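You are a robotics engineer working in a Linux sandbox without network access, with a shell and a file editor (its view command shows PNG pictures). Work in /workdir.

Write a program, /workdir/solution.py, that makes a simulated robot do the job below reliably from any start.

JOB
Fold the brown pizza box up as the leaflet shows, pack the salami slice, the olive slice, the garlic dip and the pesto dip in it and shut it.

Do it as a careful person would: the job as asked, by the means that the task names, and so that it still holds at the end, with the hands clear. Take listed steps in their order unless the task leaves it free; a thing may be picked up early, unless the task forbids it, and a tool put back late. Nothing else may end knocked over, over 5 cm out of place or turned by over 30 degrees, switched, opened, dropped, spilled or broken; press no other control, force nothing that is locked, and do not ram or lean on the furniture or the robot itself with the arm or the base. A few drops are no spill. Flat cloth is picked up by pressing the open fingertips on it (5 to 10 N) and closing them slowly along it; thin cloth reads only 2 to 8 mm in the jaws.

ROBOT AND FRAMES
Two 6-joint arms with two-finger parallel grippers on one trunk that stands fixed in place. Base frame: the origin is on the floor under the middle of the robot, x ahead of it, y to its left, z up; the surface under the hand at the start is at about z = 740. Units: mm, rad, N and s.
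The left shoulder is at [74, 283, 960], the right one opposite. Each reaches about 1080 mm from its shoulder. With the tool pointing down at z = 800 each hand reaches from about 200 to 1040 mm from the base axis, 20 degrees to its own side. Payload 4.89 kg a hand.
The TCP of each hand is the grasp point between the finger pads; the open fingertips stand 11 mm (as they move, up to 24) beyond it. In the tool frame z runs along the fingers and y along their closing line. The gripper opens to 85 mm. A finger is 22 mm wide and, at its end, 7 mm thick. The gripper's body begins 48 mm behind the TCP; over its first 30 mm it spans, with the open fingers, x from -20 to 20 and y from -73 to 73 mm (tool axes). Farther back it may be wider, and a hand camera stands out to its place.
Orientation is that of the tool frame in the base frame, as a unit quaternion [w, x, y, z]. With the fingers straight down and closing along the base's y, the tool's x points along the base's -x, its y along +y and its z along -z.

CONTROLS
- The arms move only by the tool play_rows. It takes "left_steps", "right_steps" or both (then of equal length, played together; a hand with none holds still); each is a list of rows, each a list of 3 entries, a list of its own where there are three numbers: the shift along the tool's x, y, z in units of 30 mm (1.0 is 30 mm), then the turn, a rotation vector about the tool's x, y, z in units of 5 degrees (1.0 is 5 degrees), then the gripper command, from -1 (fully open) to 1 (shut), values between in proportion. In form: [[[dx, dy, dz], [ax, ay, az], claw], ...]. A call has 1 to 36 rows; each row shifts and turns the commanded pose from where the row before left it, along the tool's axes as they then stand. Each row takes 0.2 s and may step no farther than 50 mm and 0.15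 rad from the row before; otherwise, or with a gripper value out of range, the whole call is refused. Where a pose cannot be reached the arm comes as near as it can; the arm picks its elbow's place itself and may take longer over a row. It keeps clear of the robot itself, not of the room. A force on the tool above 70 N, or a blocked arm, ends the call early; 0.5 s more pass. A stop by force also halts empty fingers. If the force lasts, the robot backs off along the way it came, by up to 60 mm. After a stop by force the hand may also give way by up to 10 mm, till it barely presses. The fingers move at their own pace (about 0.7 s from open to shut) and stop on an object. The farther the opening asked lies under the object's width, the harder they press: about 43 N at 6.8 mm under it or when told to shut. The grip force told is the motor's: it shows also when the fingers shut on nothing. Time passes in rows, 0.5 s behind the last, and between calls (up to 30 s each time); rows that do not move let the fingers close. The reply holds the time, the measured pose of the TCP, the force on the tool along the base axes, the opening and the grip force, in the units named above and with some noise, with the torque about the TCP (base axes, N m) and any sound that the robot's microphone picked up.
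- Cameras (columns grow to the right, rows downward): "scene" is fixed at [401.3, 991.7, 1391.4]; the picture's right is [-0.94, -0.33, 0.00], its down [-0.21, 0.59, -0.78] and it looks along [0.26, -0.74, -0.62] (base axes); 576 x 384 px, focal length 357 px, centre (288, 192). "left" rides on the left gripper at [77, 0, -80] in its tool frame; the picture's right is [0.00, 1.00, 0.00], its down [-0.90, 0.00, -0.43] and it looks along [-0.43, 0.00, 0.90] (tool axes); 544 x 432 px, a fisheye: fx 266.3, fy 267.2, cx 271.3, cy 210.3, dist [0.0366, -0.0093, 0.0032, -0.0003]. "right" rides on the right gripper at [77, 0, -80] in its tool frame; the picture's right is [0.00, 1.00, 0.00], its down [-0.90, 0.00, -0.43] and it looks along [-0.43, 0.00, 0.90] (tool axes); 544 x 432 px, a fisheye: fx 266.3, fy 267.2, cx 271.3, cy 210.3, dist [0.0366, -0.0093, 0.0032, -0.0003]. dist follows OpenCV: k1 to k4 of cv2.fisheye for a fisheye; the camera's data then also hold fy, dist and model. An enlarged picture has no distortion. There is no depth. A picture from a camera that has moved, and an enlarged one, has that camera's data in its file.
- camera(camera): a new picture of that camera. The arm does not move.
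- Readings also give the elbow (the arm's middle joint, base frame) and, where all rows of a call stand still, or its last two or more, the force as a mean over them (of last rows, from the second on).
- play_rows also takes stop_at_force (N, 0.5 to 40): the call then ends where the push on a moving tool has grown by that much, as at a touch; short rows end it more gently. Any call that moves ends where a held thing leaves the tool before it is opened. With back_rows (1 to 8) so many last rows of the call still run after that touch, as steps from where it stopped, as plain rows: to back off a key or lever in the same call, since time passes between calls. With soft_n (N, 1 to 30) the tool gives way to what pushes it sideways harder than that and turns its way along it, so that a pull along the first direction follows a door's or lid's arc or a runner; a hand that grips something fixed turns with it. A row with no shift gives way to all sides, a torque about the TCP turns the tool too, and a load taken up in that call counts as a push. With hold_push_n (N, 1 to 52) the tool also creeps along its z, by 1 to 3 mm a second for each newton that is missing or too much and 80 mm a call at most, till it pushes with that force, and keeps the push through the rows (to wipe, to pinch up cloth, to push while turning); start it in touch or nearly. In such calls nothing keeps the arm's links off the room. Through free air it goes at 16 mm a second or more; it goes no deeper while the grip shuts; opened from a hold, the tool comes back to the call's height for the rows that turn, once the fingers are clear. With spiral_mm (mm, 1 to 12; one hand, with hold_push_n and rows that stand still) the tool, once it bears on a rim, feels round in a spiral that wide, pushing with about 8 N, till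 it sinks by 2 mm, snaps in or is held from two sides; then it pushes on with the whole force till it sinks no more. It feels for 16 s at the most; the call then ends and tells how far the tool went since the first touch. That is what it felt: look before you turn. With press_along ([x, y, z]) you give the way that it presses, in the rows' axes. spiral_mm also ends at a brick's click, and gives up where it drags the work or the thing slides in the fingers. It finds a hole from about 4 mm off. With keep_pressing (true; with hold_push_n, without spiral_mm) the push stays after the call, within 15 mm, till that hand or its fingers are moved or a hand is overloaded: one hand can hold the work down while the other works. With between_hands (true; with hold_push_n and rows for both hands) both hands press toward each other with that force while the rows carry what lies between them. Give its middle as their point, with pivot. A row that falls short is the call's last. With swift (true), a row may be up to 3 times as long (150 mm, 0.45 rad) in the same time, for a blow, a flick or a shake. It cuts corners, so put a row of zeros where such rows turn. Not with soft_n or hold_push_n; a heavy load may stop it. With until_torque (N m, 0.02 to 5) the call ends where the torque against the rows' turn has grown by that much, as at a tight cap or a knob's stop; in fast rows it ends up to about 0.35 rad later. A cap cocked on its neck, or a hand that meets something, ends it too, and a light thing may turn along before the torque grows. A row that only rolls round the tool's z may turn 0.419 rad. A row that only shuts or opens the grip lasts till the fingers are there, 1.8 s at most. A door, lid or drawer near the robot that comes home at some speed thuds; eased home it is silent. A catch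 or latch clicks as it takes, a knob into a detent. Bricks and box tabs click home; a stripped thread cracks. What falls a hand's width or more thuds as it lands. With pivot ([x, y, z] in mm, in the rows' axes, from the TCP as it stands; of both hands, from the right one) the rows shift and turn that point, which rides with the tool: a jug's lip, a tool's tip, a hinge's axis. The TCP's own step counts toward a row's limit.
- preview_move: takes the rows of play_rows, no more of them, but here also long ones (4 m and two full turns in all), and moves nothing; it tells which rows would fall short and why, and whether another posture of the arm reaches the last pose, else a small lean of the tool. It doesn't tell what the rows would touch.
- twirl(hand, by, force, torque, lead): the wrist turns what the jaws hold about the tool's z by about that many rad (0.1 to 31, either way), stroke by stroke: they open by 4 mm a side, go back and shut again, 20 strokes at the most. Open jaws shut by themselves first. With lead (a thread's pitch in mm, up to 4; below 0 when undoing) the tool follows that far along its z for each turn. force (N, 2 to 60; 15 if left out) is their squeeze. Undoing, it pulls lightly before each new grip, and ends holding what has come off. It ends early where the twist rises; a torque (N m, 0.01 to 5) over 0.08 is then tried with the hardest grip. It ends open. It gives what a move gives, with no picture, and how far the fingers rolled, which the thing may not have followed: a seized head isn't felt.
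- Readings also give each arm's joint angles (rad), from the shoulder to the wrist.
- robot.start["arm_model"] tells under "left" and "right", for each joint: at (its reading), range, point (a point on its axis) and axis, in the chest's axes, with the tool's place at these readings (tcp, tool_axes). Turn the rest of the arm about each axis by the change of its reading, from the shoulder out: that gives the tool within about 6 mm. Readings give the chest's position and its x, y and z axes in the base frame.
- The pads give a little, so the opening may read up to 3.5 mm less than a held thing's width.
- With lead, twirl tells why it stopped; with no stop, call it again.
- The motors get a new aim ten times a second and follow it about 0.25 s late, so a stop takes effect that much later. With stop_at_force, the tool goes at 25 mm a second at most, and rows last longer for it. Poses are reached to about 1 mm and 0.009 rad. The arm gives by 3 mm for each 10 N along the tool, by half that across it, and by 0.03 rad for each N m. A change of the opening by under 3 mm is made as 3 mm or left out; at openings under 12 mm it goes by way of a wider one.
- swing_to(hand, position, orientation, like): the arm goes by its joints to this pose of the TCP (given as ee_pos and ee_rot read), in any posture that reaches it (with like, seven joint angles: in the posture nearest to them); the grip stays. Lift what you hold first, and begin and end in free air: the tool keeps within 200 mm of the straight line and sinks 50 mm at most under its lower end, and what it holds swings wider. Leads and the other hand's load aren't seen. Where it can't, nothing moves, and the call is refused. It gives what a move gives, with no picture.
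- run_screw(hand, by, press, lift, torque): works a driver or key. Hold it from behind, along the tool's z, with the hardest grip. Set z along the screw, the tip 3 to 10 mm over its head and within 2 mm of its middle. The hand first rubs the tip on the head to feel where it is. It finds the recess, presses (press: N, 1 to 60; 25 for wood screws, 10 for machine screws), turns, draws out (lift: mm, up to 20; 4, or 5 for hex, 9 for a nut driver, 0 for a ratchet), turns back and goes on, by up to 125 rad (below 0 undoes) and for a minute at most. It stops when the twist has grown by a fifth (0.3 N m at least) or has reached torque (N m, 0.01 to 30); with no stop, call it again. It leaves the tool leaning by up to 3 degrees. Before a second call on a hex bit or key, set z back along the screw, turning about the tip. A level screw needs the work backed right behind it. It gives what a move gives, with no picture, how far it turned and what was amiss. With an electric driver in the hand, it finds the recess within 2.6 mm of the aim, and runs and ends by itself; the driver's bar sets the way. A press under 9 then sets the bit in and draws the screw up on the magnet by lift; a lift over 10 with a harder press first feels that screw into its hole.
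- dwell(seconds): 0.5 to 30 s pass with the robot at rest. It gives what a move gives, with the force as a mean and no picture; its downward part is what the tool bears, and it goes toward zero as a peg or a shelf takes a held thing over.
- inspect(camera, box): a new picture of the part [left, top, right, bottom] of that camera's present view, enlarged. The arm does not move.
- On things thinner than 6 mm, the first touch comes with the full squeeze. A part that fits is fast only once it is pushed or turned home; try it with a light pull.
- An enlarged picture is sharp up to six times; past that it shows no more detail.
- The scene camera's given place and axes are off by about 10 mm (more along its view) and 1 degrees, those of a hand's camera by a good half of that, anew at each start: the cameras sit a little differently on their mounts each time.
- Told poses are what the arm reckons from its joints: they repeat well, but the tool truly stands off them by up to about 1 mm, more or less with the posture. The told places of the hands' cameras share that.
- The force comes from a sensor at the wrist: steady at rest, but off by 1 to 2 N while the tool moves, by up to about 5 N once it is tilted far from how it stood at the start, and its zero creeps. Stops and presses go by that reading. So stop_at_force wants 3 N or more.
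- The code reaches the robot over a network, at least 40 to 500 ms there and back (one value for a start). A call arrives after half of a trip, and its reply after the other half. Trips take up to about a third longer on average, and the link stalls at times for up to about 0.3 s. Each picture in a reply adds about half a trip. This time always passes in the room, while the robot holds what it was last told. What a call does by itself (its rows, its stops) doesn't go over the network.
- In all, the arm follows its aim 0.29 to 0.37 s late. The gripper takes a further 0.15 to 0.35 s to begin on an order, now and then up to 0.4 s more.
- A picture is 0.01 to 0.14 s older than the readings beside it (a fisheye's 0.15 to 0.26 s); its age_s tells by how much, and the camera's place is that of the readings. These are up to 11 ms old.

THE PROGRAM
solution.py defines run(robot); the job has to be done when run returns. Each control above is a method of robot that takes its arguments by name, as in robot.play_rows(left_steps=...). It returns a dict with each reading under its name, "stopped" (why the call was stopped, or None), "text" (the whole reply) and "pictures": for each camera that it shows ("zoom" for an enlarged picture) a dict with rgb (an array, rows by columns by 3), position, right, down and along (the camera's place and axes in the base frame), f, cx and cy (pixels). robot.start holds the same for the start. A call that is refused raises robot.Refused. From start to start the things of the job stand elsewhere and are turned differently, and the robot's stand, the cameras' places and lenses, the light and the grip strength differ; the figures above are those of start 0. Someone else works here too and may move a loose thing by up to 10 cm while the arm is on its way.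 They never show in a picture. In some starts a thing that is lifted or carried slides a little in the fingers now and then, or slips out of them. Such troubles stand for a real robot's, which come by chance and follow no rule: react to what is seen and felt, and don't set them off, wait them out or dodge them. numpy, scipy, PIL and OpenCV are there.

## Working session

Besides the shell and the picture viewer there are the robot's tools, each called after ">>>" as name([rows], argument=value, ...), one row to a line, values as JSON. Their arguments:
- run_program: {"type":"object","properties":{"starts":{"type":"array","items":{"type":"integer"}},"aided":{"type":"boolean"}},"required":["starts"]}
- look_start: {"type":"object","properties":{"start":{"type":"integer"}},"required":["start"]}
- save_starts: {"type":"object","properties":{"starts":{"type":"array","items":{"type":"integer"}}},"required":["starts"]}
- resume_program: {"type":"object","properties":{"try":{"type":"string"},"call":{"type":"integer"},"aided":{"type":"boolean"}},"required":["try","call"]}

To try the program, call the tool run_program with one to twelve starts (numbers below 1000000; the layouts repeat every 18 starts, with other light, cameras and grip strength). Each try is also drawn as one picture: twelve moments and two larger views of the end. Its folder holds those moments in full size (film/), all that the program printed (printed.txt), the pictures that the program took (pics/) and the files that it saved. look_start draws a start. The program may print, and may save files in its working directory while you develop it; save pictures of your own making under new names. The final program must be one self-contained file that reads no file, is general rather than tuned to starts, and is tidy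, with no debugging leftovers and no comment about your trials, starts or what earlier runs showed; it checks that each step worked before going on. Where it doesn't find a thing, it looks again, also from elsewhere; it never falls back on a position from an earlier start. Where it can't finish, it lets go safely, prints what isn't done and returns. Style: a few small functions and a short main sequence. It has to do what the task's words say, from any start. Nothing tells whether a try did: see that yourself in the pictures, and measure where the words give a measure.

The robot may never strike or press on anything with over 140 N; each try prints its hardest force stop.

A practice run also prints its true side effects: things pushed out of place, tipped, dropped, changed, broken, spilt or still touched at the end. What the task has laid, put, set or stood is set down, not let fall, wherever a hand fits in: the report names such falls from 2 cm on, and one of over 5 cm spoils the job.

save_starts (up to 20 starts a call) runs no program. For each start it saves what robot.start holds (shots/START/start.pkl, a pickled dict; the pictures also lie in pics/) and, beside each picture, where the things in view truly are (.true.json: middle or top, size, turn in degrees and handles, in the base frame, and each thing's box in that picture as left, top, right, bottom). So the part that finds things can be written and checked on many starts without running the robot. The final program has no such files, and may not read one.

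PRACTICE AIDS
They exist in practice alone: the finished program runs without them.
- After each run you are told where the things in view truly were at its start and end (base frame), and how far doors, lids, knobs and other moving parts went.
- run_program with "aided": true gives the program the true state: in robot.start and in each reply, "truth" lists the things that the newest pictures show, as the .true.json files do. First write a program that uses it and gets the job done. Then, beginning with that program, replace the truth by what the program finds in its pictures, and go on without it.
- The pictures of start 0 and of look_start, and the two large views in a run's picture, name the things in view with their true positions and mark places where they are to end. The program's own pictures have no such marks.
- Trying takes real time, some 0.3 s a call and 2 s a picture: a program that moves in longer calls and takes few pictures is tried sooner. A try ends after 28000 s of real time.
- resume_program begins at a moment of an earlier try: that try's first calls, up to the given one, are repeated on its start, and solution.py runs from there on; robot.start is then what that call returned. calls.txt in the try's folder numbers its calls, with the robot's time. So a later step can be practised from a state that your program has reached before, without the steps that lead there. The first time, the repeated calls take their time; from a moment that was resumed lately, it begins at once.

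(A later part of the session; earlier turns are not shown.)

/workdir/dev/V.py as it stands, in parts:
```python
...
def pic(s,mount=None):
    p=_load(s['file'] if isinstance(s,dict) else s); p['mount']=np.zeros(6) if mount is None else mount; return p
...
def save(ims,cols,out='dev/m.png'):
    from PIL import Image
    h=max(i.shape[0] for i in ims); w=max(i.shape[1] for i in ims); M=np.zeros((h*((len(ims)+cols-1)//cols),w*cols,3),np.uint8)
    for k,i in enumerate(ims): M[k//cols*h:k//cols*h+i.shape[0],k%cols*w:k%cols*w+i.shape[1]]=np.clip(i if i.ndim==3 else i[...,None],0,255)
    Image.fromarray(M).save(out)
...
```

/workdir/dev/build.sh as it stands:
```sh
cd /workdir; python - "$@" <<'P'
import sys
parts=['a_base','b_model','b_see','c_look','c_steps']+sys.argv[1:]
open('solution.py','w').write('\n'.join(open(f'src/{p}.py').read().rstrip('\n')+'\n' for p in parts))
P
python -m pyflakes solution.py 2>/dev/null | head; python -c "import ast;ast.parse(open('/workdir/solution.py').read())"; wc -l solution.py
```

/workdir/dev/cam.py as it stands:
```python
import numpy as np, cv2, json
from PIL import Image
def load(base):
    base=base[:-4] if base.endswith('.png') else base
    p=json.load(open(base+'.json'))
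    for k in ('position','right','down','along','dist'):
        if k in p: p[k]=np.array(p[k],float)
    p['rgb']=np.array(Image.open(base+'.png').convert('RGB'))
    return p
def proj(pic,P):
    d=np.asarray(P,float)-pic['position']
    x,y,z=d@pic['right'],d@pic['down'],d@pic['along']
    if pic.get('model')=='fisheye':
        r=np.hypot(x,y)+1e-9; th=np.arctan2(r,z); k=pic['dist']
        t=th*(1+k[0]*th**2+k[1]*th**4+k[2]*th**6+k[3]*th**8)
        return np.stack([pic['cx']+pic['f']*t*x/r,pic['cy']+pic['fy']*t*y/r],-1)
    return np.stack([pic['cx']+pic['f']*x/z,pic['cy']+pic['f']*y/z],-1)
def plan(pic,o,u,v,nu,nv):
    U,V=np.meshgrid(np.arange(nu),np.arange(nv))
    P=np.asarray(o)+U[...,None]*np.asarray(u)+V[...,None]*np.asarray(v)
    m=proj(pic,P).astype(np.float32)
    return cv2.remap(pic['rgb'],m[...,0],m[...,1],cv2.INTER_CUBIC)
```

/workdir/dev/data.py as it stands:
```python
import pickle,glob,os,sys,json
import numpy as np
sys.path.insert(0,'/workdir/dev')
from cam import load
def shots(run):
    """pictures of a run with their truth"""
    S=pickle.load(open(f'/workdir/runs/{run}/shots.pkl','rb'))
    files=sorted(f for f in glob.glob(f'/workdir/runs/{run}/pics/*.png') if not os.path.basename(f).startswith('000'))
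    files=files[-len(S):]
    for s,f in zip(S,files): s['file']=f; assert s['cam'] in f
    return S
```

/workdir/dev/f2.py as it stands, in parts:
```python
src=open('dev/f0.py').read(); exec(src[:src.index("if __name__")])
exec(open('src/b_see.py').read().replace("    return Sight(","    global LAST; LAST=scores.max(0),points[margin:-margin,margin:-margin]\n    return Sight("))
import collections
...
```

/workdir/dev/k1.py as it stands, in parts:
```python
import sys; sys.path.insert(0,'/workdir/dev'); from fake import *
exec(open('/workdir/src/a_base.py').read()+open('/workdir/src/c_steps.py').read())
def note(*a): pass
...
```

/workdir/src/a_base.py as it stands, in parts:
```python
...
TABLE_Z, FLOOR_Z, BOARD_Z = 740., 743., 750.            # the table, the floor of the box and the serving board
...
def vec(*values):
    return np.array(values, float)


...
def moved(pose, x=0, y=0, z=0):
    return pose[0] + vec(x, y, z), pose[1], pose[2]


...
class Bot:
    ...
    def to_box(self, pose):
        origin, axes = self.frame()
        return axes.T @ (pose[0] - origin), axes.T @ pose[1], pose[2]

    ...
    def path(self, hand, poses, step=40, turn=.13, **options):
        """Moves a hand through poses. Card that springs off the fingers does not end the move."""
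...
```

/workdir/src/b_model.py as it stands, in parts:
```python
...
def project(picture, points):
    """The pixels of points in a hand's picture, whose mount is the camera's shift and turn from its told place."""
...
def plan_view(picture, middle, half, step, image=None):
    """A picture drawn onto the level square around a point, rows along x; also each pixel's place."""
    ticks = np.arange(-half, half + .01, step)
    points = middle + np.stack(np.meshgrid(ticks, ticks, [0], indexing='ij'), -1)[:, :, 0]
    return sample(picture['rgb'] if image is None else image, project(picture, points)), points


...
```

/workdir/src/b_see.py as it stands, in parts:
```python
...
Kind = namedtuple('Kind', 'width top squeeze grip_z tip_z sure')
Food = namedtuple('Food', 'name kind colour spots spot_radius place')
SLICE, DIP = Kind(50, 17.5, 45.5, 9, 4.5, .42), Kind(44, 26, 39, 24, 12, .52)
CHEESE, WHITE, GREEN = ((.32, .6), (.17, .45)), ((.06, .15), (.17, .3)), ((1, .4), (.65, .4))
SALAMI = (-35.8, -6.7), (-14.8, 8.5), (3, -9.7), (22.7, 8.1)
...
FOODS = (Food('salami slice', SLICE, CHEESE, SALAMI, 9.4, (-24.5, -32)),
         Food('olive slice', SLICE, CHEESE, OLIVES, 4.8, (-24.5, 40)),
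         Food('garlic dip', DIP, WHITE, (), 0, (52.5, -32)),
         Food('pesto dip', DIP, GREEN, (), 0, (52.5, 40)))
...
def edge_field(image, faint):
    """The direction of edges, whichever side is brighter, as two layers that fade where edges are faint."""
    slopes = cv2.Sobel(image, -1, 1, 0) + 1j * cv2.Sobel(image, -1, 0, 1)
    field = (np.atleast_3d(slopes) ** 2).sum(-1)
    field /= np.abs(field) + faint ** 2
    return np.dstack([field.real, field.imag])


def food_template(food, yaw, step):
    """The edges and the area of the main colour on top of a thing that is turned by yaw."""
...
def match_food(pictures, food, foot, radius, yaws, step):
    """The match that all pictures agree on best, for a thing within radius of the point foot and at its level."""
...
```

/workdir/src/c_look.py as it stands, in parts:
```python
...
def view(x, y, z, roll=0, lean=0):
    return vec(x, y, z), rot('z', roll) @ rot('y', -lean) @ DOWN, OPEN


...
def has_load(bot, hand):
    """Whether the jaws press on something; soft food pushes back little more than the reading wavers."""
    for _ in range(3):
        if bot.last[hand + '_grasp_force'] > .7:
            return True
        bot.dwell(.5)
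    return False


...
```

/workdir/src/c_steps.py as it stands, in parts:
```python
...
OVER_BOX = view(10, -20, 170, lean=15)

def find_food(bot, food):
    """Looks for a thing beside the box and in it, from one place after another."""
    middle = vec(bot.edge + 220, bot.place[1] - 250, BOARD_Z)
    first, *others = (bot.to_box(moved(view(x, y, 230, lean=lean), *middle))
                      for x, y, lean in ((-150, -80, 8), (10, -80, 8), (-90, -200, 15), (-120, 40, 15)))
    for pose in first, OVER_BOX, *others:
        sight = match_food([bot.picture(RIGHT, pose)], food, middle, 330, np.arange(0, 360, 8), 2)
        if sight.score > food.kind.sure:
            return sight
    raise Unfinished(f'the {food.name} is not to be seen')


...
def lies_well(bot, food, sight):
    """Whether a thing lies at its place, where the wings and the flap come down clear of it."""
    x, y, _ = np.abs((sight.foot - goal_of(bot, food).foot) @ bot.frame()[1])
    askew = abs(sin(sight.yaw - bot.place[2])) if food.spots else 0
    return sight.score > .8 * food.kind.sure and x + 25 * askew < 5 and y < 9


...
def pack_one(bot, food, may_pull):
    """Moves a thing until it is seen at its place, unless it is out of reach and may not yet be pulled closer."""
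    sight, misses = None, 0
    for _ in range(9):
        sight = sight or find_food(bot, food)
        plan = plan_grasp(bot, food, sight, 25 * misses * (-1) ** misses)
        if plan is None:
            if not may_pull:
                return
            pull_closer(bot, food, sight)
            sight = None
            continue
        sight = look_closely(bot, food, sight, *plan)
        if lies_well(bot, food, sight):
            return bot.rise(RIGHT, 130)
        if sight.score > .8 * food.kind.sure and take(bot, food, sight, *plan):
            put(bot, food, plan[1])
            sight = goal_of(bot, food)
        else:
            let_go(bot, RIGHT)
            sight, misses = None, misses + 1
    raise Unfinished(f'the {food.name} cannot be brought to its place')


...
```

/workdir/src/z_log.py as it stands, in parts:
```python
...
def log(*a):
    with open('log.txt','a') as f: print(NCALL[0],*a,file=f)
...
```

```bash
cd /workdir; cat runs/058_start46/log.txt; bash dev/build.sh z_log
```

```text
rest (array([ -0.1,   3.5, -15.2]), 0, 109.0)
46.5 (47.3, 0.5) 1.4 0.7 (array([ -1.1,   4.4, -14.4]), 0, 109.0)
46.5 (46.7, 1.1) 0.3 0.9 (array([ -1.2,   4.4, -15.1]), 0, 109.0)
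47.5 (48.1, 0.7) 0.1 0.7 (array([ -0.9,   4.7, -19. ]), 1, 109.0)
47.5 (48.4, 1.3) 1.3 0.1 (array([  1.9,  -5.3, -56.3]), 0, 110.0)
48 (48.4, 0.7) 0.4 0.6 (array([  2.1,  -5.5, -23.5]), 2, 109.0)
48.5 (49.3, 0.1) 0.1 0.1 (array([  1.5,  -3.6, -20.7]), 2, 109.0)
49 (49.3, 0.1) 0.0 0.0 (array([  1.1,  -4.3, -56.6]), 0, 109.0)
1171 solution.py
```

```bash
cd /workdir; awk '$1>=241 && $1<=251' runs/055_start36/log.txt | sed -E 's/\| \([^)]*\)//; s/ d \([^)]*\)//' | cut -c1-120; python - <<'P'
exec(open('/workdir/dev/V.py').read())
S=shots('055_start36'); ims=[]
for s in S:
    if s['n'] in(247,249): print(s['n'],s['truth']['garlic dip']['centre'] if 'garlic dip' in s['truth'] else None); ims.append(pic(s)['rgb'])
save(ims,2)
P
```

```text
241 put r (49.3 -31.0 96.5) F (0.9 0.4 0.1) op 43.6 16.9  
242 put r (49.0 -31.4 36.9) F (0.2 0.8 0.6) op 43.6 16.2  
243 put r (49.0 -31.4 36.9) F (0.2 0.5 0.9) op 48.4 0.1  
244 put r (48.9 -31.4 76.2) F (1.1 0.5 0.0) op 48.4 0.0  
245 put r (49.2 -31.3 110.7) F (0.4 0.8 0.3) op 48.4 0.0  
246 look_closely r (50.5 -33.7 145.7) F (0.7 0.9 0.2) op 54.3 0.0  
248 look_closely r (50.3 -32.8 71.9) F (0.5 0.9 0.8) op 54.3 0.1  
249 FOOD look_closely garlic dip 0.44 (715.7 167.0 743.0) err (-1.3 -0.0 0.0) yaw 0 tilt 0
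250 pack_one r (50.0 -32.7 111.8) F (0.1 0.8 0.2) op 54.3 0.0  
251 pack_one r (49.9 -32.5 129.9) F (0.4 0.6 0.4) op 54.3 0.1  
247 [717.0, 167.0, 756.0]
249 [717.0, 167.0, 756.0]
```

View /workdir/dev/m.png

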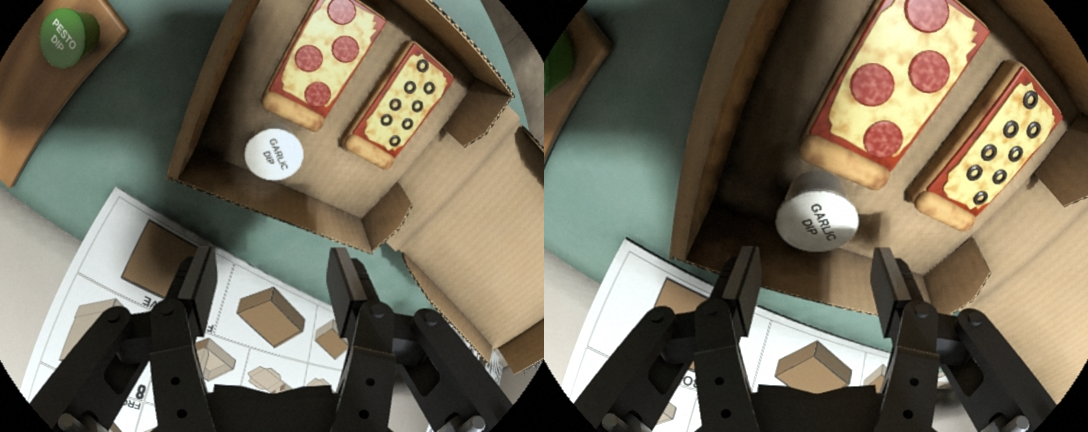

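```bash
cd /workdir; cat > dev/f9.py <<'P'
exec(open('/workdir/dev/V.py').read())
import pickle
rows=[]
for r in sorted(glob.glob('runs/05[45]_*')):
    for s in shots(os.path.basename(r)):
        if s['tag'] not in('find_food','look_closely','pack'): continue
        p=None
        for food in FOODS:
            t=s['truth'].get(food.name)
            if not t: continue
            p=p or pic(s,s['mount']); foot=vec(*t['centre'][:2],t['foot_top_z'][0])
            px=project(p,foot+[0,0,food.kind.top])
            if not(70<px[0]<470 and 40<px[1]<245): continue
            rgb,pts=plan_view(p,foot+vec(0,0,food.kind.top),60,1); logs=np.log(cv2.GaussianBlur(rgb,(0,0),.8)+8)@[[-1,1],[2,0],[-1,-1]]
            e,c=food_template(food,t['yaw'],1); m=(121-len(c))//2; L=logs[m:m+len(c),m:m+len(c)]
            rows.append(dict(run=r[5:],n=s['n'],tag=s['tag'],food=food.name,z=foot[2],ins=L[c>0].astype('f2'),rim=L[c<0].astype('f2'),lum=np.median(rgb[m:m+len(c),m:m+len(c)][c>0].mean(-1))))
pickle.dump(rows,open('dev/colours.pkl','wb'))
for food in FOODS:
    R=[r for r in rows if r['food']==food.name]
    I=np.array([np.median(r['ins'].astype(float),0) for r in R]); O=np.array([np.median(r['rim'].astype(float),0) for r in R])
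    f=lambda v:np.exp(-(((v.astype(float)-food.colour[0])/food.colour[1])**2).sum(-1)).mean()
    C=np.array([f(r['ins'])-f(r['rim']) for r in R])
    q=[0,2,50,98,100]
    print(food.name,len(R),'in g',np.percentile(I[:,0],q),'w',np.percentile(I[:,1],q),'\n   rim g',np.percentile(O[:,0],q),'w',np.percentile(O[:,1],q),'contrast',np.percentile(C,[0,2,10,50]))
    for k in np.argsort(C)[:3]: print('     ',R[k]['run'],R[k]['n'],R[k]['tag'],R[k]['z'],I[k],O[k],'%.2f'%C[k],int(R[k]['lum']))
P
python dev/f9.py
```

```text
salami slice 191 in g [0.19 0.21 0.27 0.33 0.35] w [0.31 0.4  0.66 0.82 0.87] 
   rim g [-0.18 -0.16 -0.06  0.08  0.09] w [0.51 0.54 0.74 0.94 0.98] contrast [0.34 0.39 0.46 0.55]
      054_start33 177 look_closely 750.0 [0.24 0.81] [0.02 0.81] 0.34 79
      055_start36 247 look_closely 743.0 [0.22 0.31] [-0.13  0.52] 0.35 203
      054_start33 175 look_closely 750.0 [0.25 0.83] [-0.02  0.84] 0.35 70
olive slice 220 in g [0.19 0.22 0.29 0.35 0.38] w [0.25 0.36 0.64 0.87 0.98] 
   rim g [0.01 0.03 0.1  0.2  0.22] w [0.41 0.44 0.69 0.87 0.92] contrast [0.04 0.2  0.29 0.4 ]
      054_start19 254 look_closely 743.0 [0.38 0.88] [0.18 0.74] 0.04 52
      054_start19 252 look_closely 743.0 [0.35 0.84] [0.15 0.76] 0.14 59
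      054_start33 248 look_closely 743.0 [0.35 0.98] [0.11 0.92] 0.17 56
garlic dip 201 in g [-0.02  0.    0.07  0.12  0.13] w [-0.08 -0.05  0.22  0.41  0.44] 
   rim g [0.02 0.04 0.1  0.16 0.17] w [0.04 0.16 0.51 0.7  0.82] contrast [-0.18 -0.11  0.25  0.49]
      055_start20 194 look_closely 750.0 [ 0.03 -0.07] [0.07 0.27] -0.18 238
      055_start36 255 look_closely 743.0 [ 0.04 -0.05] [0.06 0.22] -0.15 248
      055_start29 234 find_food 743.0 [ 0.05 -0.02] [0.08 0.16] -0.11 236
pesto dip 187 in g [0.5  0.52 0.9  1.22 1.3 ] w [0.16 0.23 0.4  0.63 0.76] 
   rim g [0.13 0.17 0.33 0.48 0.51] w [-0.05  0.04  0.6   0.85  0.89] contrast [0.2  0.26 0.33 0.42]
      055_start29 255 pack 743.0 [0.84 0.29] [0.5  0.44] 0.20 76
      055_start29 251 look_closely 743.0 [0.57 0.25] [0.38 0.5 ] 0.21 46
      054_start30 231 look_closely 750.0 [0.52 0.38] [0.3  0.14] 0.22 58
```

>>> save_starts(starts=[1000,1001,1002,1003,1004,1005,1006,1007,1008,1009,1010,1011,1012,1013,1014,1015,1016,1017,1018,1019])

```text
shots/1000: start.pkl, pics/000_scene.true.json, pics/000_right.true.json, pics/000_left.true.json
shots/1001: start.pkl, pics/000_scene.true.json, pics/000_right.true.json, pics/000_left.true.json
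shots/1002: start.pkl, pics/000_scene.true.json, pics/000_right.true.json, pics/000_left.true.json
shots/1003: start.pkl, pics/000_scene.true.json, pics/000_right.true.json, pics/000_left.true.json
shots/1004: start.pkl, pics/000_scene.true.json, pics/000_right.true.json, pics/000_left.true.json
shots/1005: start.pkl, pics/000_scene.true.json, pics/000_right.true.json, pics/000_left.true.json
shots/1006: start.pkl, pics/000_scene.true.json, pics/000_right.true.json, pics/000_left.true.json
shots/1007: start.pkl, pics/000_scene.true.json, pics/000_right.true.json, pics/000_left.true.json
shots/1008: start.pkl, pics/000_scene.true.json, pics/000_right.true.json, pics/000_left.true.json
shots/1009: start.pkl, pics/000_scene.true.json, pics/000_right.true.json, pics/000_left.true.json
shots/1010: start.pkl, pics/000_scene.true.json, pics/000_right.true.json, pics/000_left.true.json
shots/1011: start.pkl, pics/000_scene.true.json, pics/000_right.true.json, pics/000_left.true.json
shots/1012: start.pkl, pics/000_scene.true.json, pics/000_right.true.json, pics/000_left.true.json
shots/1013: start.pkl, pics/000_scene.true.json, pics/000_right.true.json, pics/000_left.true.json
shots/1014: start.pkl, pics/000_scene.true.json, pics/000_right.true.json, pics/000_left.true.json
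shots/1015: start.pkl, pics/000_scene.true.json, pics/000_right.true.json, pics/000_left.true.json
shots/1016: start.pkl, pics/000_scene.true.json, pics/000_right.true.json, pics/000_left.true.json
shots/1017: start.pkl, pics/000_scene.true.json, pics/000_right.true.json, pics/000_left.true.json
shots/1018: start.pkl, pics/000_scene.true.json, pics/000_right.true.json, pics/000_left.true.json
shots/1019: start.pkl, pics/000_scene.true.json, pics/000_right.true.json, pics/000_left.true.json
```

>>> save_starts(starts=[1020,1021,1022,1023,1024,1025,1026,1027,1028,1029,1030,1031,1032,1033,1034,1035,1036,1037,1038,1039])

```text
shots/1020: start.pkl, pics/000_scene.true.json, pics/000_right.true.json, pics/000_left.true.json
shots/1021: start.pkl, pics/000_scene.true.json, pics/000_right.true.json, pics/000_left.true.json
shots/1022: start.pkl, pics/000_scene.true.json, pics/000_right.true.json, pics/000_left.true.json
shots/1023: start.pkl, pics/000_scene.true.json, pics/000_right.true.json, pics/000_left.true.json
shots/1024: start.pkl, pics/000_scene.true.json, pics/000_right.true.json, pics/000_left.true.json
shots/1025: start.pkl, pics/000_scene.true.json, pics/000_right.true.json, pics/000_left.true.json
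shots/1026: start.pkl, pics/000_scene.true.json, pics/000_right.true.json, pics/000_left.true.json
shots/1027: start.pkl, pics/000_scene.true.json, pics/000_right.true.json, pics/000_left.true.json
shots/1028: start.pkl, pics/000_scene.true.json, pics/000_right.true.json, pics/000_left.true.json
shots/1029: start.pkl, pics/000_scene.true.json, pics/000_right.true.json, pics/000_left.true.json
shots/1030: start.pkl, pics/000_scene.true.json, pics/000_right.true.json, pics/000_left.true.json
shots/1031: start.pkl, pics/000_scene.true.json, pics/000_right.true.json, pics/000_left.true.json
shots/1032: start.pkl, pics/000_scene.true.json, pics/000_right.true.json, pics/000_left.true.json
shots/1033: start.pkl, pics/000_scene.true.json, pics/000_right.true.json, pics/000_left.true.json
shots/1034: start.pkl, pics/000_scene.true.json, pics/000_right.true.json, pics/000_left.true.json
shots/1035: start.pkl, pics/000_scene.true.json, pics/000_right.true.json, pics/000_left.true.json
shots/1036: start.pkl, pics/000_scene.true.json, pics/000_right.true.json, pics/000_left.true.json
shots/1037: start.pkl, pics/000_scene.true.json, pics/000_right.true.json, pics/000_left.true.json
shots/1038: start.pkl, pics/000_scene.true.json, pics/000_right.true.json, pics/000_left.true.json
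shots/1039: start.pkl, pics/000_scene.true.json, pics/000_right.true.json, pics/000_left.true.json
```

>>> save_starts(starts=[1040,1041,1042,1043,1044,1045,1046,1047,1048,1049,1050,1051,1052,1053,1054,1055,1056,1057,1058,1059])

```text
shots/1040: start.pkl, pics/000_scene.true.json, pics/000_right.true.json, pics/000_left.true.json
shots/1041: start.pkl, pics/000_scene.true.json, pics/000_right.true.json, pics/000_left.true.json
shots/1042: start.pkl, pics/000_scene.true.json, pics/000_right.true.json, pics/000_left.true.json
shots/1043: start.pkl, pics/000_scene.true.json, pics/000_right.true.json, pics/000_left.true.json
shots/1044: start.pkl, pics/000_scene.true.json, pics/000_right.true.json, pics/000_left.true.json
shots/1045: start.pkl, pics/000_scene.true.json, pics/000_right.true.json, pics/000_left.true.json
shots/1046: start.pkl, pics/000_scene.true.json, pics/000_right.true.json, pics/000_left.true.json
shots/1047: start.pkl, pics/000_scene.true.json, pics/000_right.true.json, pics/000_left.true.json
shots/1048: start.pkl, pics/000_scene.true.json, pics/000_right.true.json, pics/000_left.true.json
shots/1049: start.pkl, pics/000_scene.true.json, pics/000_right.true.json, pics/000_left.true.json
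shots/1050: start.pkl, pics/000_scene.true.json, pics/000_right.true.json, pics/000_left.true.json
shots/1051: start.pkl, pics/000_scene.true.json, pics/000_right.true.json, pics/000_left.true.json
shots/1052: start.pkl, pics/000_scene.true.json, pics/000_right.true.json, pics/000_left.true.json
shots/1053: start.pkl, pics/000_scene.true.json, pics/000_right.true.json, pics/000_left.true.json
shots/1054: start.pkl, pics/000_scene.true.json, pics/000_right.true.json, pics/000_left.true.json
shots/1055: start.pkl, pics/000_scene.true.json, pics/000_right.true.json, pics/000_left.true.json
shots/1056: start.pkl, pics/000_scene.true.json, pics/000_right.true.json, pics/000_left.true.json
shots/1057: start.pkl, pics/000_scene.true.json, pics/000_right.true.json, pics/000_left.true.json
shots/1058: start.pkl, pics/000_scene.true.json, pics/000_right.true.json, pics/000_left.true.json
shots/1059: start.pkl, pics/000_scene.true.json, pics/000_right.true.json, pics/000_left.true.json
```

```bash
cd /workdir; python - <<'P'
exec(open('/workdir/dev/V.py').read())
ims=[];st=[]
for k in sorted(glob.glob('shots/*/'),key=lambda s:int(s.split('/')[1])):
    n=int(k.split('/')[1]); row=[n]
    for h in 'left','right':
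        p=pic(k+f'pics/000_{h}.png'); rgb=p['rgb'].astype(float)
        m=rgb[330:420,140:200].reshape(-1,3); m=np.median(m[m.mean(1)<np.percentile(m.mean(1),50)],0)+2
        row+= [np.log(m[0]/m[2]), np.log(m[1]**2/m[0]/m[2]), np.median(rgb[60:250,100:440])]
    st.append(row)
st=np.array(st); q=[0,5,50,95,100]
for name,sel in ('old',st[:,0]<1000),('new',st[:,0]>=1000):
    print(name,sel.sum(),[list(np.round(np.percentile(st[sel,j],q),2)) for j in range(1,7)])
new=st[st[:,0]>=1000]
pick=[(int(new[f(new[:,j]),0]),h) for j,h in((1,'left'),(3,'left'),(4,'right'),(6,'right')) for f in(np.argmin,np.argmax)]
print(pick)
save([cv2.resize(pic(f'shots/{n}/pics/000_{h}.png')['rgb'],None,fx=.7,fy=.7,interpolation=cv2.INTER_AREA) for n,h in pick],4)
P
```

```text
old 18 [[np.float64(0.07), np.float64(0.11), np.float64(0.21), np.float64(0.63), np.float64(0.65)], [np.float64(-0.02), np.float64(-0.01), np.float64(0.04), np.float64(0.21), np.float64(0.23)], [np.float64(116.0), np.float64(119.4), np.float64(135.0), np.float64(162.15), np.float64(180.0)], [np.float64(-0.11), np.float64(0.08), np.float64(0.47), np.float64(0.65), np.float64(0.69)], [np.float64(0.02), np.float64(0.02), np.float64(0.1), np.float64(0.17), np.float64(0.23)], [np.float64(103.0), np.float64(112.35), np.float64(130.5), np.float64(148.1), np.float64(160.0)]]
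new 60 [[np.float64(-0.05), np.float64(0.07), np.float64(0.24), np.float64(0.49), np.float64(0.59)], [np.float64(-0.05), np.float64(-0.03), np.float64(0.05), np.float64(0.18), np.float64(0.33)], [np.float64(83.0), np.float64(102.85), np.float64(137.0), np.float64(172.1), np.float64(181.0)], [np.float64(0.01), np.float64(0.04), np.float64(0.35), np.float64(0.64), np.float64(0.81)], [np.float64(-0.12), np.float64(0.01), np.float64(0.08), np.float64(0.18), np.float64(0.38)], [np.float64(101.0), np.float64(109.95), np.float64(132.0), np.float64(153.15), np.float64(165.0)]]
[(1045, 'left'), (1040, 'left'), (1027, 'left'), (1050, 'left'), (1020, 'right'), (1026, 'right'), (1041, 'right'), (1050, 'right')]
```

View /workdir/dev/m.png

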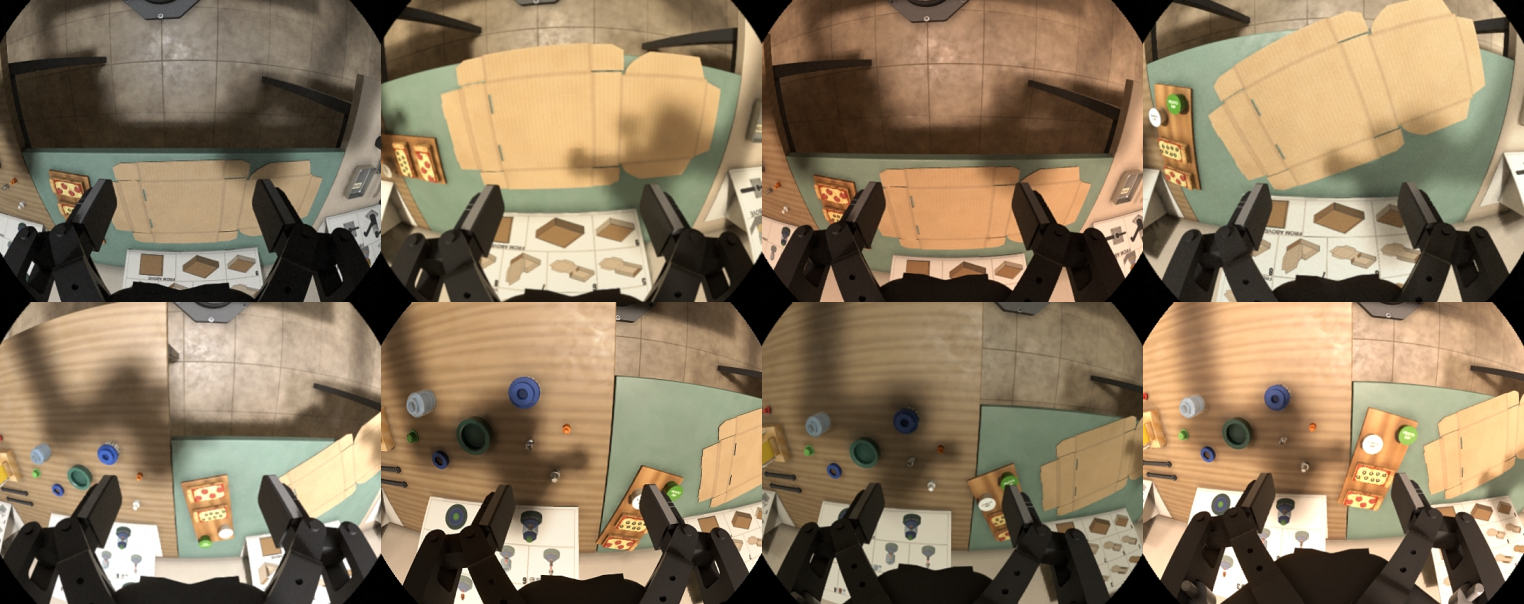

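```bash
cd /workdir; cat > dev/f10.py <<'P'
exec(open('/workdir/dev/V.py').read())
import pickle,json
# cast of each camera from the card's colour in the start pictures
C=[]
for k in sorted(glob.glob('shots/*/'),key=lambda s:int(s.split('/')[1])):
    p=pic(k+'pics/000_left.png'); T=json.load(open(k+'pics/000_left.true.json')); T=T if isinstance(T,list) else T.get('things',T)
    b=[t for t in T if t['name']=='brown pizza box'][0]
    rgb,_=plan_view(p,vec(*b['centre'][:2],743),40,2); v=np.median(np.log(rgb.reshape(-1,3)+8),0)
    C.append([int(k.split('/')[1]),*(v@[[-1,1],[2,0],[-1,-1]]),np.exp(v.mean())])
C=np.array(C); q=[0,5,50,95,100]
print('card g',np.percentile(C[:,1],q),'w',np.percentile(C[:,2],q),'lum',np.percentile(C[:,3],q))
print('cool',C[np.argsort(C[:,2])[:4],0],'warm',C[np.argsort(C[:,2])[-4:],0],'pink',C[np.argsort(C[:,1])[:3],0],'green',C[np.argsort(C[:,1])[-3:],0])
rows=pickle.load(open('dev/colours.pkl','rb'))
from scipy.optimize import minimize
casts=np.array([[0,0],[.08,0],[-.08,0],[0,.12],[0,-.12]])
for names,c0 in((('salami slice','olive slice'),CHEESE),(('garlic dip',),WHITE),(('pesto dip',),GREEN)):
    R=[r for r in rows if r['food'] in names]; rng=np.random.default_rng(0)
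    I=np.array([r['ins'][rng.integers(len(r['ins']),size=150)] for r in R],'f4'); O=np.array([r['rim'][rng.integers(len(r['rim']),size=150)] for r in R],'f4')
    def con(x):
        f=lambda v:np.exp(-(((v[None]+casts[:,None,None]-x[:2])/x[2:])**2).sum(-1)).mean(-1)
        return f(I)-f(O)
    x0=np.r_[c0[0],c0[1]]; r=minimize(lambda x:np.log(np.exp(-25*con(x)).mean()),x0,method='Nelder-Mead',options=dict(maxfev=500))
    for x in x0,r.x: c=con(x); print(names[0],x,'plain',np.percentile(c[0],[0,2,10,50]),'cast',np.percentile(c,[0,2,10,50]))
P
python dev/f10.py
```

```text
card g [0.03 0.07 0.12 0.17 0.32] w [0.33 0.4  0.5  0.6  0.71] lum [115.72 147.82 185.05 212.51 235.35]
cool [1035. 1058. 1038. 1045.] warm [1030. 1014. 1036. 1027.] pink [1004. 1005. 1027.] green [1054.    4. 1035.]
salami slice [0.32 0.6  0.17 0.45] plain [0.02 0.2  0.3  0.47] cast [-0.24  0.12  0.23  0.41]
salami slice [0.4  0.74 0.25 2.7 ] plain [0.18 0.22 0.29 0.43] cast [0.08 0.2  0.26 0.4 ]
garlic dip [0.06 0.15 0.17 0.3 ] plain [-0.18 -0.08  0.27  0.49] cast [-0.58 -0.18  0.12  0.43]
garlic dip [ 0.01 -0.1   0.38  0.55] plain [0.17 0.24 0.28 0.35] cast [0.09 0.19 0.25 0.34]
pesto dip [1.   0.4  0.65 0.4 ] plain [0.19 0.25 0.32 0.43] cast [0.02 0.18 0.28 0.42]
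pesto dip [1.02 0.32 0.7  0.47] plain [0.16 0.28 0.33 0.42] cast [0.13 0.24 0.3  0.41]
```

```bash
cd /workdir; cat > dev/f11.py <<'P'
exec(open('/workdir/dev/V.py').read())
import pickle,json
cv2.setNumThreads(1)
SETS={'old':dict(s=CHEESE,g=WHITE,p=GREEN),'new':dict(s=((.4,.7),(.25,1.5)),g=((.01,-.1),(.3,.55)),p=((1,.32),(.7,.47))),
      'mid':dict(s=((.36,.62),(.21,.8)),g=((.03,-.1),(.22,.55)),p=((1.05,.35),(.7,.45)))}
KEY={'salami slice':'s','olive slice':'s','garlic dip':'g','pesto dip':'p'}
TPL={f.name:[food_template(f,y,2) for y in (np.arange(0,360,8) if f.spots else [0])] for f in FOODS}
def ev(p,T,middle):
    out=[]
    for food in FOODS:
        templates=TPL[food.name]; margin=len(templates[0][0])//2
        rgb,points=plan_view(p,middle+vec(0,0,food.kind.top),(margin+165)*2,2); logs=np.log(cv2.GaussianBlur(rgb,(0,0),.8)+8)
        ef=np.float32(edge_field(logs,.35)); E=np.array([cv2.matchTemplate(ef,t[0],cv2.TM_CCORR) for t in templates])
        P=points[margin:-margin,margin:-margin,:2]; t=T.get(food.name)
        d=np.linalg.norm(P-t['centre'][:2],axis=-1) if t else np.full(P.shape[:2],999.)
        px=project(p,vec(*t['centre'])) if t else (0,0); vis=bool(t) and 80<px[0]<470 and 50<px[1]<235
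        for name,S in SETS.items():
            c=S[KEY[food.name]]; L=np.float32(np.exp(-(((logs@[[-1,1],[2,0],[-1,-1]]-c[0])/c[1])**2).sum(-1)))
            C=np.array([cv2.matchTemplate(L,t_[1],cv2.TM_CCORR) for t_ in templates])
            for sat in .3,.2:
                s=(E*np.sqrt(np.clip(C/sat,0,1))).max(0); far=np.where(d>30,s,0)
                out.append((food.name,name,sat,s[d<14].max() if vis and (d<14).any() else np.nan,far.max(),tuple(P[np.unravel_index(far.argmax(),far.shape)])))
    return out
jobs=[]
for k in sorted(glob.glob('shots/10[0-3]*/')): jobs.append(('start',k))
for r in sorted(glob.glob('runs/055_*')):
    S=shots(os.path.basename(r)); F=[s for s in S if s['tag']=='find_food']
    for s in [F[0],F[-1]]+[s for s in S if s['tag']=='pack']: jobs.append(('run',s))
res=[]
for kind,j in jobs[int(sys.argv[1])::2]:
    if kind=='start':
        T={t['name']:t for t in json.load(open(j+'pics/000_right.true.json'))}; p=pic(j+'pics/000_right.png')
        res.append((j,ev(p,T,vec(780,-180,750))))
    else: res.append((j['file'],ev(pic(j,j['mount']),j['truth'],vec(j['edge']+220,j['place'][1]-250,750))))
pickle.dump(res,open(f'dev/f11_{sys.argv[1]}.pkl','wb'))
P
export OMP_NUM_THREADS=1; time (python dev/f11.py 0 & python dev/f11.py 1; wait); cat > dev/f12.py <<'P'
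import pickle,numpy as np,collections
np.set_printoptions(precision=2,suppress=True,linewidth=170)
res=pickle.load(open('dev/f11_0.pkl','rb'))+pickle.load(open('dev/f11_1.pkl','rb')); D=collections.defaultdict(list)
for f,out in res:
    for o in out: D[o[:3]].append((o[3],o[4],f,o[5]))
for k,v in D.items():
    t=np.array([x[0] for x in v]); t=t[~np.isnan(t)]; fl=sorted(v,key=lambda x:-x[1])
    print(k,'true',len(t),np.sort(t)[:4],'%.2f'%np.median(t),'false',np.array([x[1] for x in fl[:4]]),fl[0][2][-34:-10],np.array(fl[0][3]))
P
python dev/f12.py
```

```text
Traceback (most recent call last):
Traceback (most recent call last):
  File "/workdir/dev/f11.py", line 32, in <module>
    T={t['name']:t for t in json.load(open(j+'pics/000_right.true.json'))}; p=pic(j+'pics/000_right.png')
       ~^^^^^^^^
TypeError: string indices must be integers, not 'str'
  File "/workdir/dev/f11.py", line 32, in <module>
    T={t['name']:t for t in json.load(open(j+'pics/000_right.true.json'))}; p=pic(j+'pics/000_right.png')
       ~^^^^^^^^
TypeError: string indices must be integers, not 'str'

real	0m0.505s
user	0m0.801s
sys	0m0.141s
Traceback (most recent call last):
  File "/workdir/dev/f12.py", line 3, in <module>
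    res=pickle.load(open('dev/f11_0.pkl','rb'))+pickle.load(open('dev/f11_1.pkl','rb')); D=collections.defaultdict(list)
                    ~~~~^^^^^^^^^^^^^^^^^^^^^^
FileNotFoundError: [Errno 2] No such file or directory: 'dev/f11_0.pkl'
```

```bash
cd /workdir; sed -i "s#json.load(open(j+'pics/000_right.true.json'))}#json.load(open(j+'pics/000_right.true.json'))['things']}#" dev/f11.py; export OMP_NUM_THREADS=1; time (python dev/f11.py 0 & python dev/f11.py 1; wait); python dev/f12.py
```

```text
('salami slice', 'old', 0.3) true 34 [0.47 0.54 0.54 0.55] 0.60 false [0.44 0.41 0.4  0.4 ] uns/055_start27/pics/278 [788.53 101.05]
('salami slice', 'old', 0.2) true 34 [0.47 0.54 0.54 0.55] 0.60 false [0.53 0.5  0.49 0.48] uns/055_start27/pics/278 [788.53 101.05]
('salami slice', 'new', 0.3) true 34 [0.47 0.54 0.54 0.55] 0.60 false [0.4  0.38 0.38 0.38] uns/055_start27/pics/278 [788.53 101.05]
('salami slice', 'new', 0.2) true 34 [0.47 0.54 0.54 0.55] 0.60 false [0.49 0.47 0.47 0.46] uns/055_start27/pics/278 [788.53 101.05]
('salami slice', 'mid', 0.3) true 34 [0.47 0.54 0.54 0.55] 0.60 false [0.42 0.4  0.4  0.4 ] uns/055_start27/pics/278 [788.53 101.05]
('salami slice', 'mid', 0.2) true 34 [0.47 0.54 0.54 0.55] 0.60 false [0.51 0.49 0.49 0.48] uns/055_start27/pics/278 [788.53 101.05]
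('olive slice', 'old', 0.3) true 25 [0.49 0.51 0.52 0.53] 0.58 false [0.32 0.3  0.3  0.29] s [ 736. -166.]
('olive slice', 'old', 0.2) true 25 [0.51 0.52 0.52 0.53] 0.58 false [0.39 0.37 0.37 0.36] s [ 736. -166.]
('olive slice', 'new', 0.3) true 25 [0.5  0.5  0.51 0.51] 0.57 false [0.29 0.26 0.26 0.26] s [ 806. -144.]
('olive slice', 'new', 0.2) true 25 [0.51 0.52 0.52 0.53] 0.58 false [0.36 0.32 0.32 0.31] s [ 806. -144.]
('olive slice', 'mid', 0.3) true 25 [0.5  0.51 0.52 0.53] 0.58 false [0.3  0.28 0.28 0.27] s [ 806. -144.]
('olive slice', 'mid', 0.2) true 25 [0.51 0.52 0.52 0.53] 0.58 false [0.36 0.35 0.34 0.33] s [ 806. -144.]
('garlic dip', 'old', 0.3) true 41 [0.21 0.27 0.44 0.64] 0.95 false [0.47 0.47 0.43 0.4 ] s [ 540. -502.]
('garlic dip', 'old', 0.2) true 41 [0.25 0.33 0.53 0.71] 0.95 false [0.47 0.47 0.47 0.47] uns/055_start21/pics/299 [ 958.55 -330.95]
('garlic dip', 'new', 0.3) true 41 [0.71 0.79 0.85 0.86] 0.95 false [0.58 0.47 0.46 0.46] s [ 658. -502.]
('garlic dip', 'new', 0.2) true 41 [0.71 0.93 0.94 0.94] 0.96 false [0.72 0.56 0.56 0.53] s [ 658. -502.]
('garlic dip', 'mid', 0.3) true 41 [0.71 0.77 0.85 0.85] 0.95 false [0.47 0.45 0.43 0.42] s [ 540. -502.]
('garlic dip', 'mid', 0.2) true 41 [0.71 0.93 0.94 0.94] 0.96 false [0.52 0.52 0.52 0.48] s [ 860. -438.]
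('pesto dip', 'old', 0.3) true 39 [0.68 0.68 0.7  0.7 ] 0.78 false [0.47 0.47 0.46 0.44] s [956. -78.]
('pesto dip', 'old', 0.2) true 39 [0.68 0.7  0.7  0.71] 0.78 false [0.56 0.54 0.52 0.51] s [ 792. -162.]
('pesto dip', 'new', 0.3) true 39 [0.68 0.7  0.7  0.71] 0.78 false [0.45 0.44 0.43 0.43] uns/055_start46/pics/230 [ 707.   -126.82]
('pesto dip', 'new', 0.2) true 39 [0.68 0.7  0.7  0.71] 0.78 false [0.55 0.53 0.53 0.53] uns/055_start46/pics/230 [ 707.   -126.82]
('pesto dip', 'mid', 0.3) true 39 [0.68 0.7  0.7  0.71] 0.78 false [0.47 0.45 0.44 0.43] s [ 792. -162.]
('pesto dip', 'mid', 0.2) true 39 [0.68 0.7  0.7  0.71] 0.78 false [0.56 0.53 0.5  0.49] s [ 792. -162.]
real	1m20.977s
user	2m36.870s
sys	0m3.384s
```

```bash
cd /workdir; cat > dev/sub.py <<'P'
def sub(path,a,b):
    s=open(path).read(); assert s.count(a)==1,(path,a,s.count(a)); open(path,'w').write(s.replace(a,b))
P
python - <<'P'
exec(open('dev/sub.py').read())
sub('src/b_see.py','Kind(50, 17.5, 45.5, 9','Kind(50, 17.5, 46, 9')
sub('src/b_see.py','CHEESE, WHITE, GREEN = ((.32, .6), (.17, .45)), ((.06, .15), (.17, .3)), ((1, .4), (.65, .4))','CHEESE, WHITE, GREEN = ((.4, .7), (.25, 1.5)), ((.03, -.1), (.22, .55)), ((1, .32), (.7, .47))')
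sub('src/c_look.py',"_grasp_force'] > .7:","_grasp_force'] > .45:")
sub('src/c_steps.py','return sight.score > .8 * food.kind.sure and x','return sight.score > food.kind.sure and x')
sub('src/c_steps.py','if sight.score > .8 * food.kind.sure and take','if sight.score > food.kind.sure and take')
sub('src/c_steps.py','''def find_food(bot, food):
    """Looks for a thing beside the box and in it, from one place after another."""
    middle = vec(bot.edge + 220, bot.place[1] - 250, BOARD_Z)
    first, *others = (bot.to_box(moved(view(x, y, 230, lean=lean), *middle))
                      for x, y, lean in ((-150, -80, 8), (10, -80, 8), (-90, -200, 15), (-120, 40, 15)))
    for pose in first, OVER_BOX, *others:
''','''def find_food(bot, food, first):
    """Looks for a thing beside the box and in it, from one place after another, beginning with the given one."""
    middle = vec(bot.edge + 220, bot.place[1] - 250, BOARD_Z)
    poses = [bot.to_box(moved(view(x, y, 230, lean=lean), *middle))
             for x, y, lean in ((-150, -80, 8), (10, -80, 8), (-90, -200, 15), (-120, 40, 15))]
    poses.insert(1, OVER_BOX)
    for pose in poses[first:] + poses[:first]:
''')
sub('src/c_steps.py','sight or find_food(bot, food)','sight or find_food(bot, food, misses // 2)')
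P
cat > dev/f13.py <<'P'
exec(open('/workdir/dev/V.py').read())
import collections
cv2.setNumThreads(1); D=collections.defaultdict(list)
for r in sorted(glob.glob('runs/05[45]_*'))[int(sys.argv[1])::2]:
    S=shots(os.path.basename(r)); name={}
    for l in open(r+'/log.txt'):
        w=l.split()
        if w[1:3]==['FOOD','look_closely']: name[int(w[0])]=w[3]
    for a,b in zip(S,S[1:]):
        if b['n'] in name:
            food=[f for f in FOODS if f.name.startswith(name[b['n']])][0]; t=a['truth'].get(food.name)
            if not t: continue
            P=[pic(a,a['mount']),pic(b,b['mount'])]; z=t['foot_top_z'][0]; foot=vec(*t['centre'][:2],z)
            m=match_food(P,food,foot,28,t['yaw']+np.r_[-6:7:3,174:187:3],1)
            other=match_food(P,food,vec(*foot[:2],1490-z),28,t['yaw']+np.r_[-6:7:3,174:187:3],1).score if z!=743 else 0
            D[food.name].append((round(m.score,2),round(m.score-other,2),round(np.abs(m.foot-foot).max(),1),r[5:],b['n']))
for k,v in D.items(): print(k,len(v),[(float(x[0]),x[3],x[4]) for x in sorted(v)[:3]],'level margin',min(x[1] for x in v),'err',max(x[2] for x in v))
P
export OMP_NUM_THREADS=1; python dev/f13.py 0 > dev/o0 & python dev/f13.py 1; wait; cat dev/o0
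```

```text
salami slice 18 [(0.6499999761581421, '055_start29', 175), (0.6600000262260437, '054_start22', 175), (0.6700000166893005, '055_start25', 174)] level margin 0.15 err 1.0
olive slice 18 [(0.6800000071525574, '055_start29', 196), (0.6899999976158142, '054_start22', 197), (0.699999988079071, '055_start25', 195)] level margin 0.14 err 2.0
garlic dip 19 [(0.49000000953674316, '054_start33', 199), (0.8500000238418579, '054_start26', 218), (0.8999999761581421, '054_start33', 212)] level margin 0.04 err 2.0
pesto dip 19 [(0.4300000071525574, '055_start21', 238), (0.7699999809265137, '055_start53', 254), (0.8199999928474426, '054_start26', 240)] level margin 0.08 err 2.0
salami slice 18 [(0.6200000047683716, '055_start20', 175), (0.6499999761581421, '054_start19', 187), (0.6600000262260437, '054_start24', 174)] level margin 0.14 err 2.0
olive slice 18 [(0.6000000238418579, '054_start19', 210), (0.6700000166893005, '054_start24', 196), (0.6700000166893005, '055_start20', 196)] level margin 0.16 err 2.0
garlic dip 18 [(0.8700000047683716, '055_start34', 218), (0.8899999856948853, '055_start27', 218), (0.8899999856948853, '054_start19', 218)] level margin 0.21 err 2.0
pesto dip 21 [(0.0, '055_start34', 253), (0.41999998688697815, '055_start46', 256), (0.7599999904632568, '055_start31', 258)] level margin -0.0 err 28.0
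```

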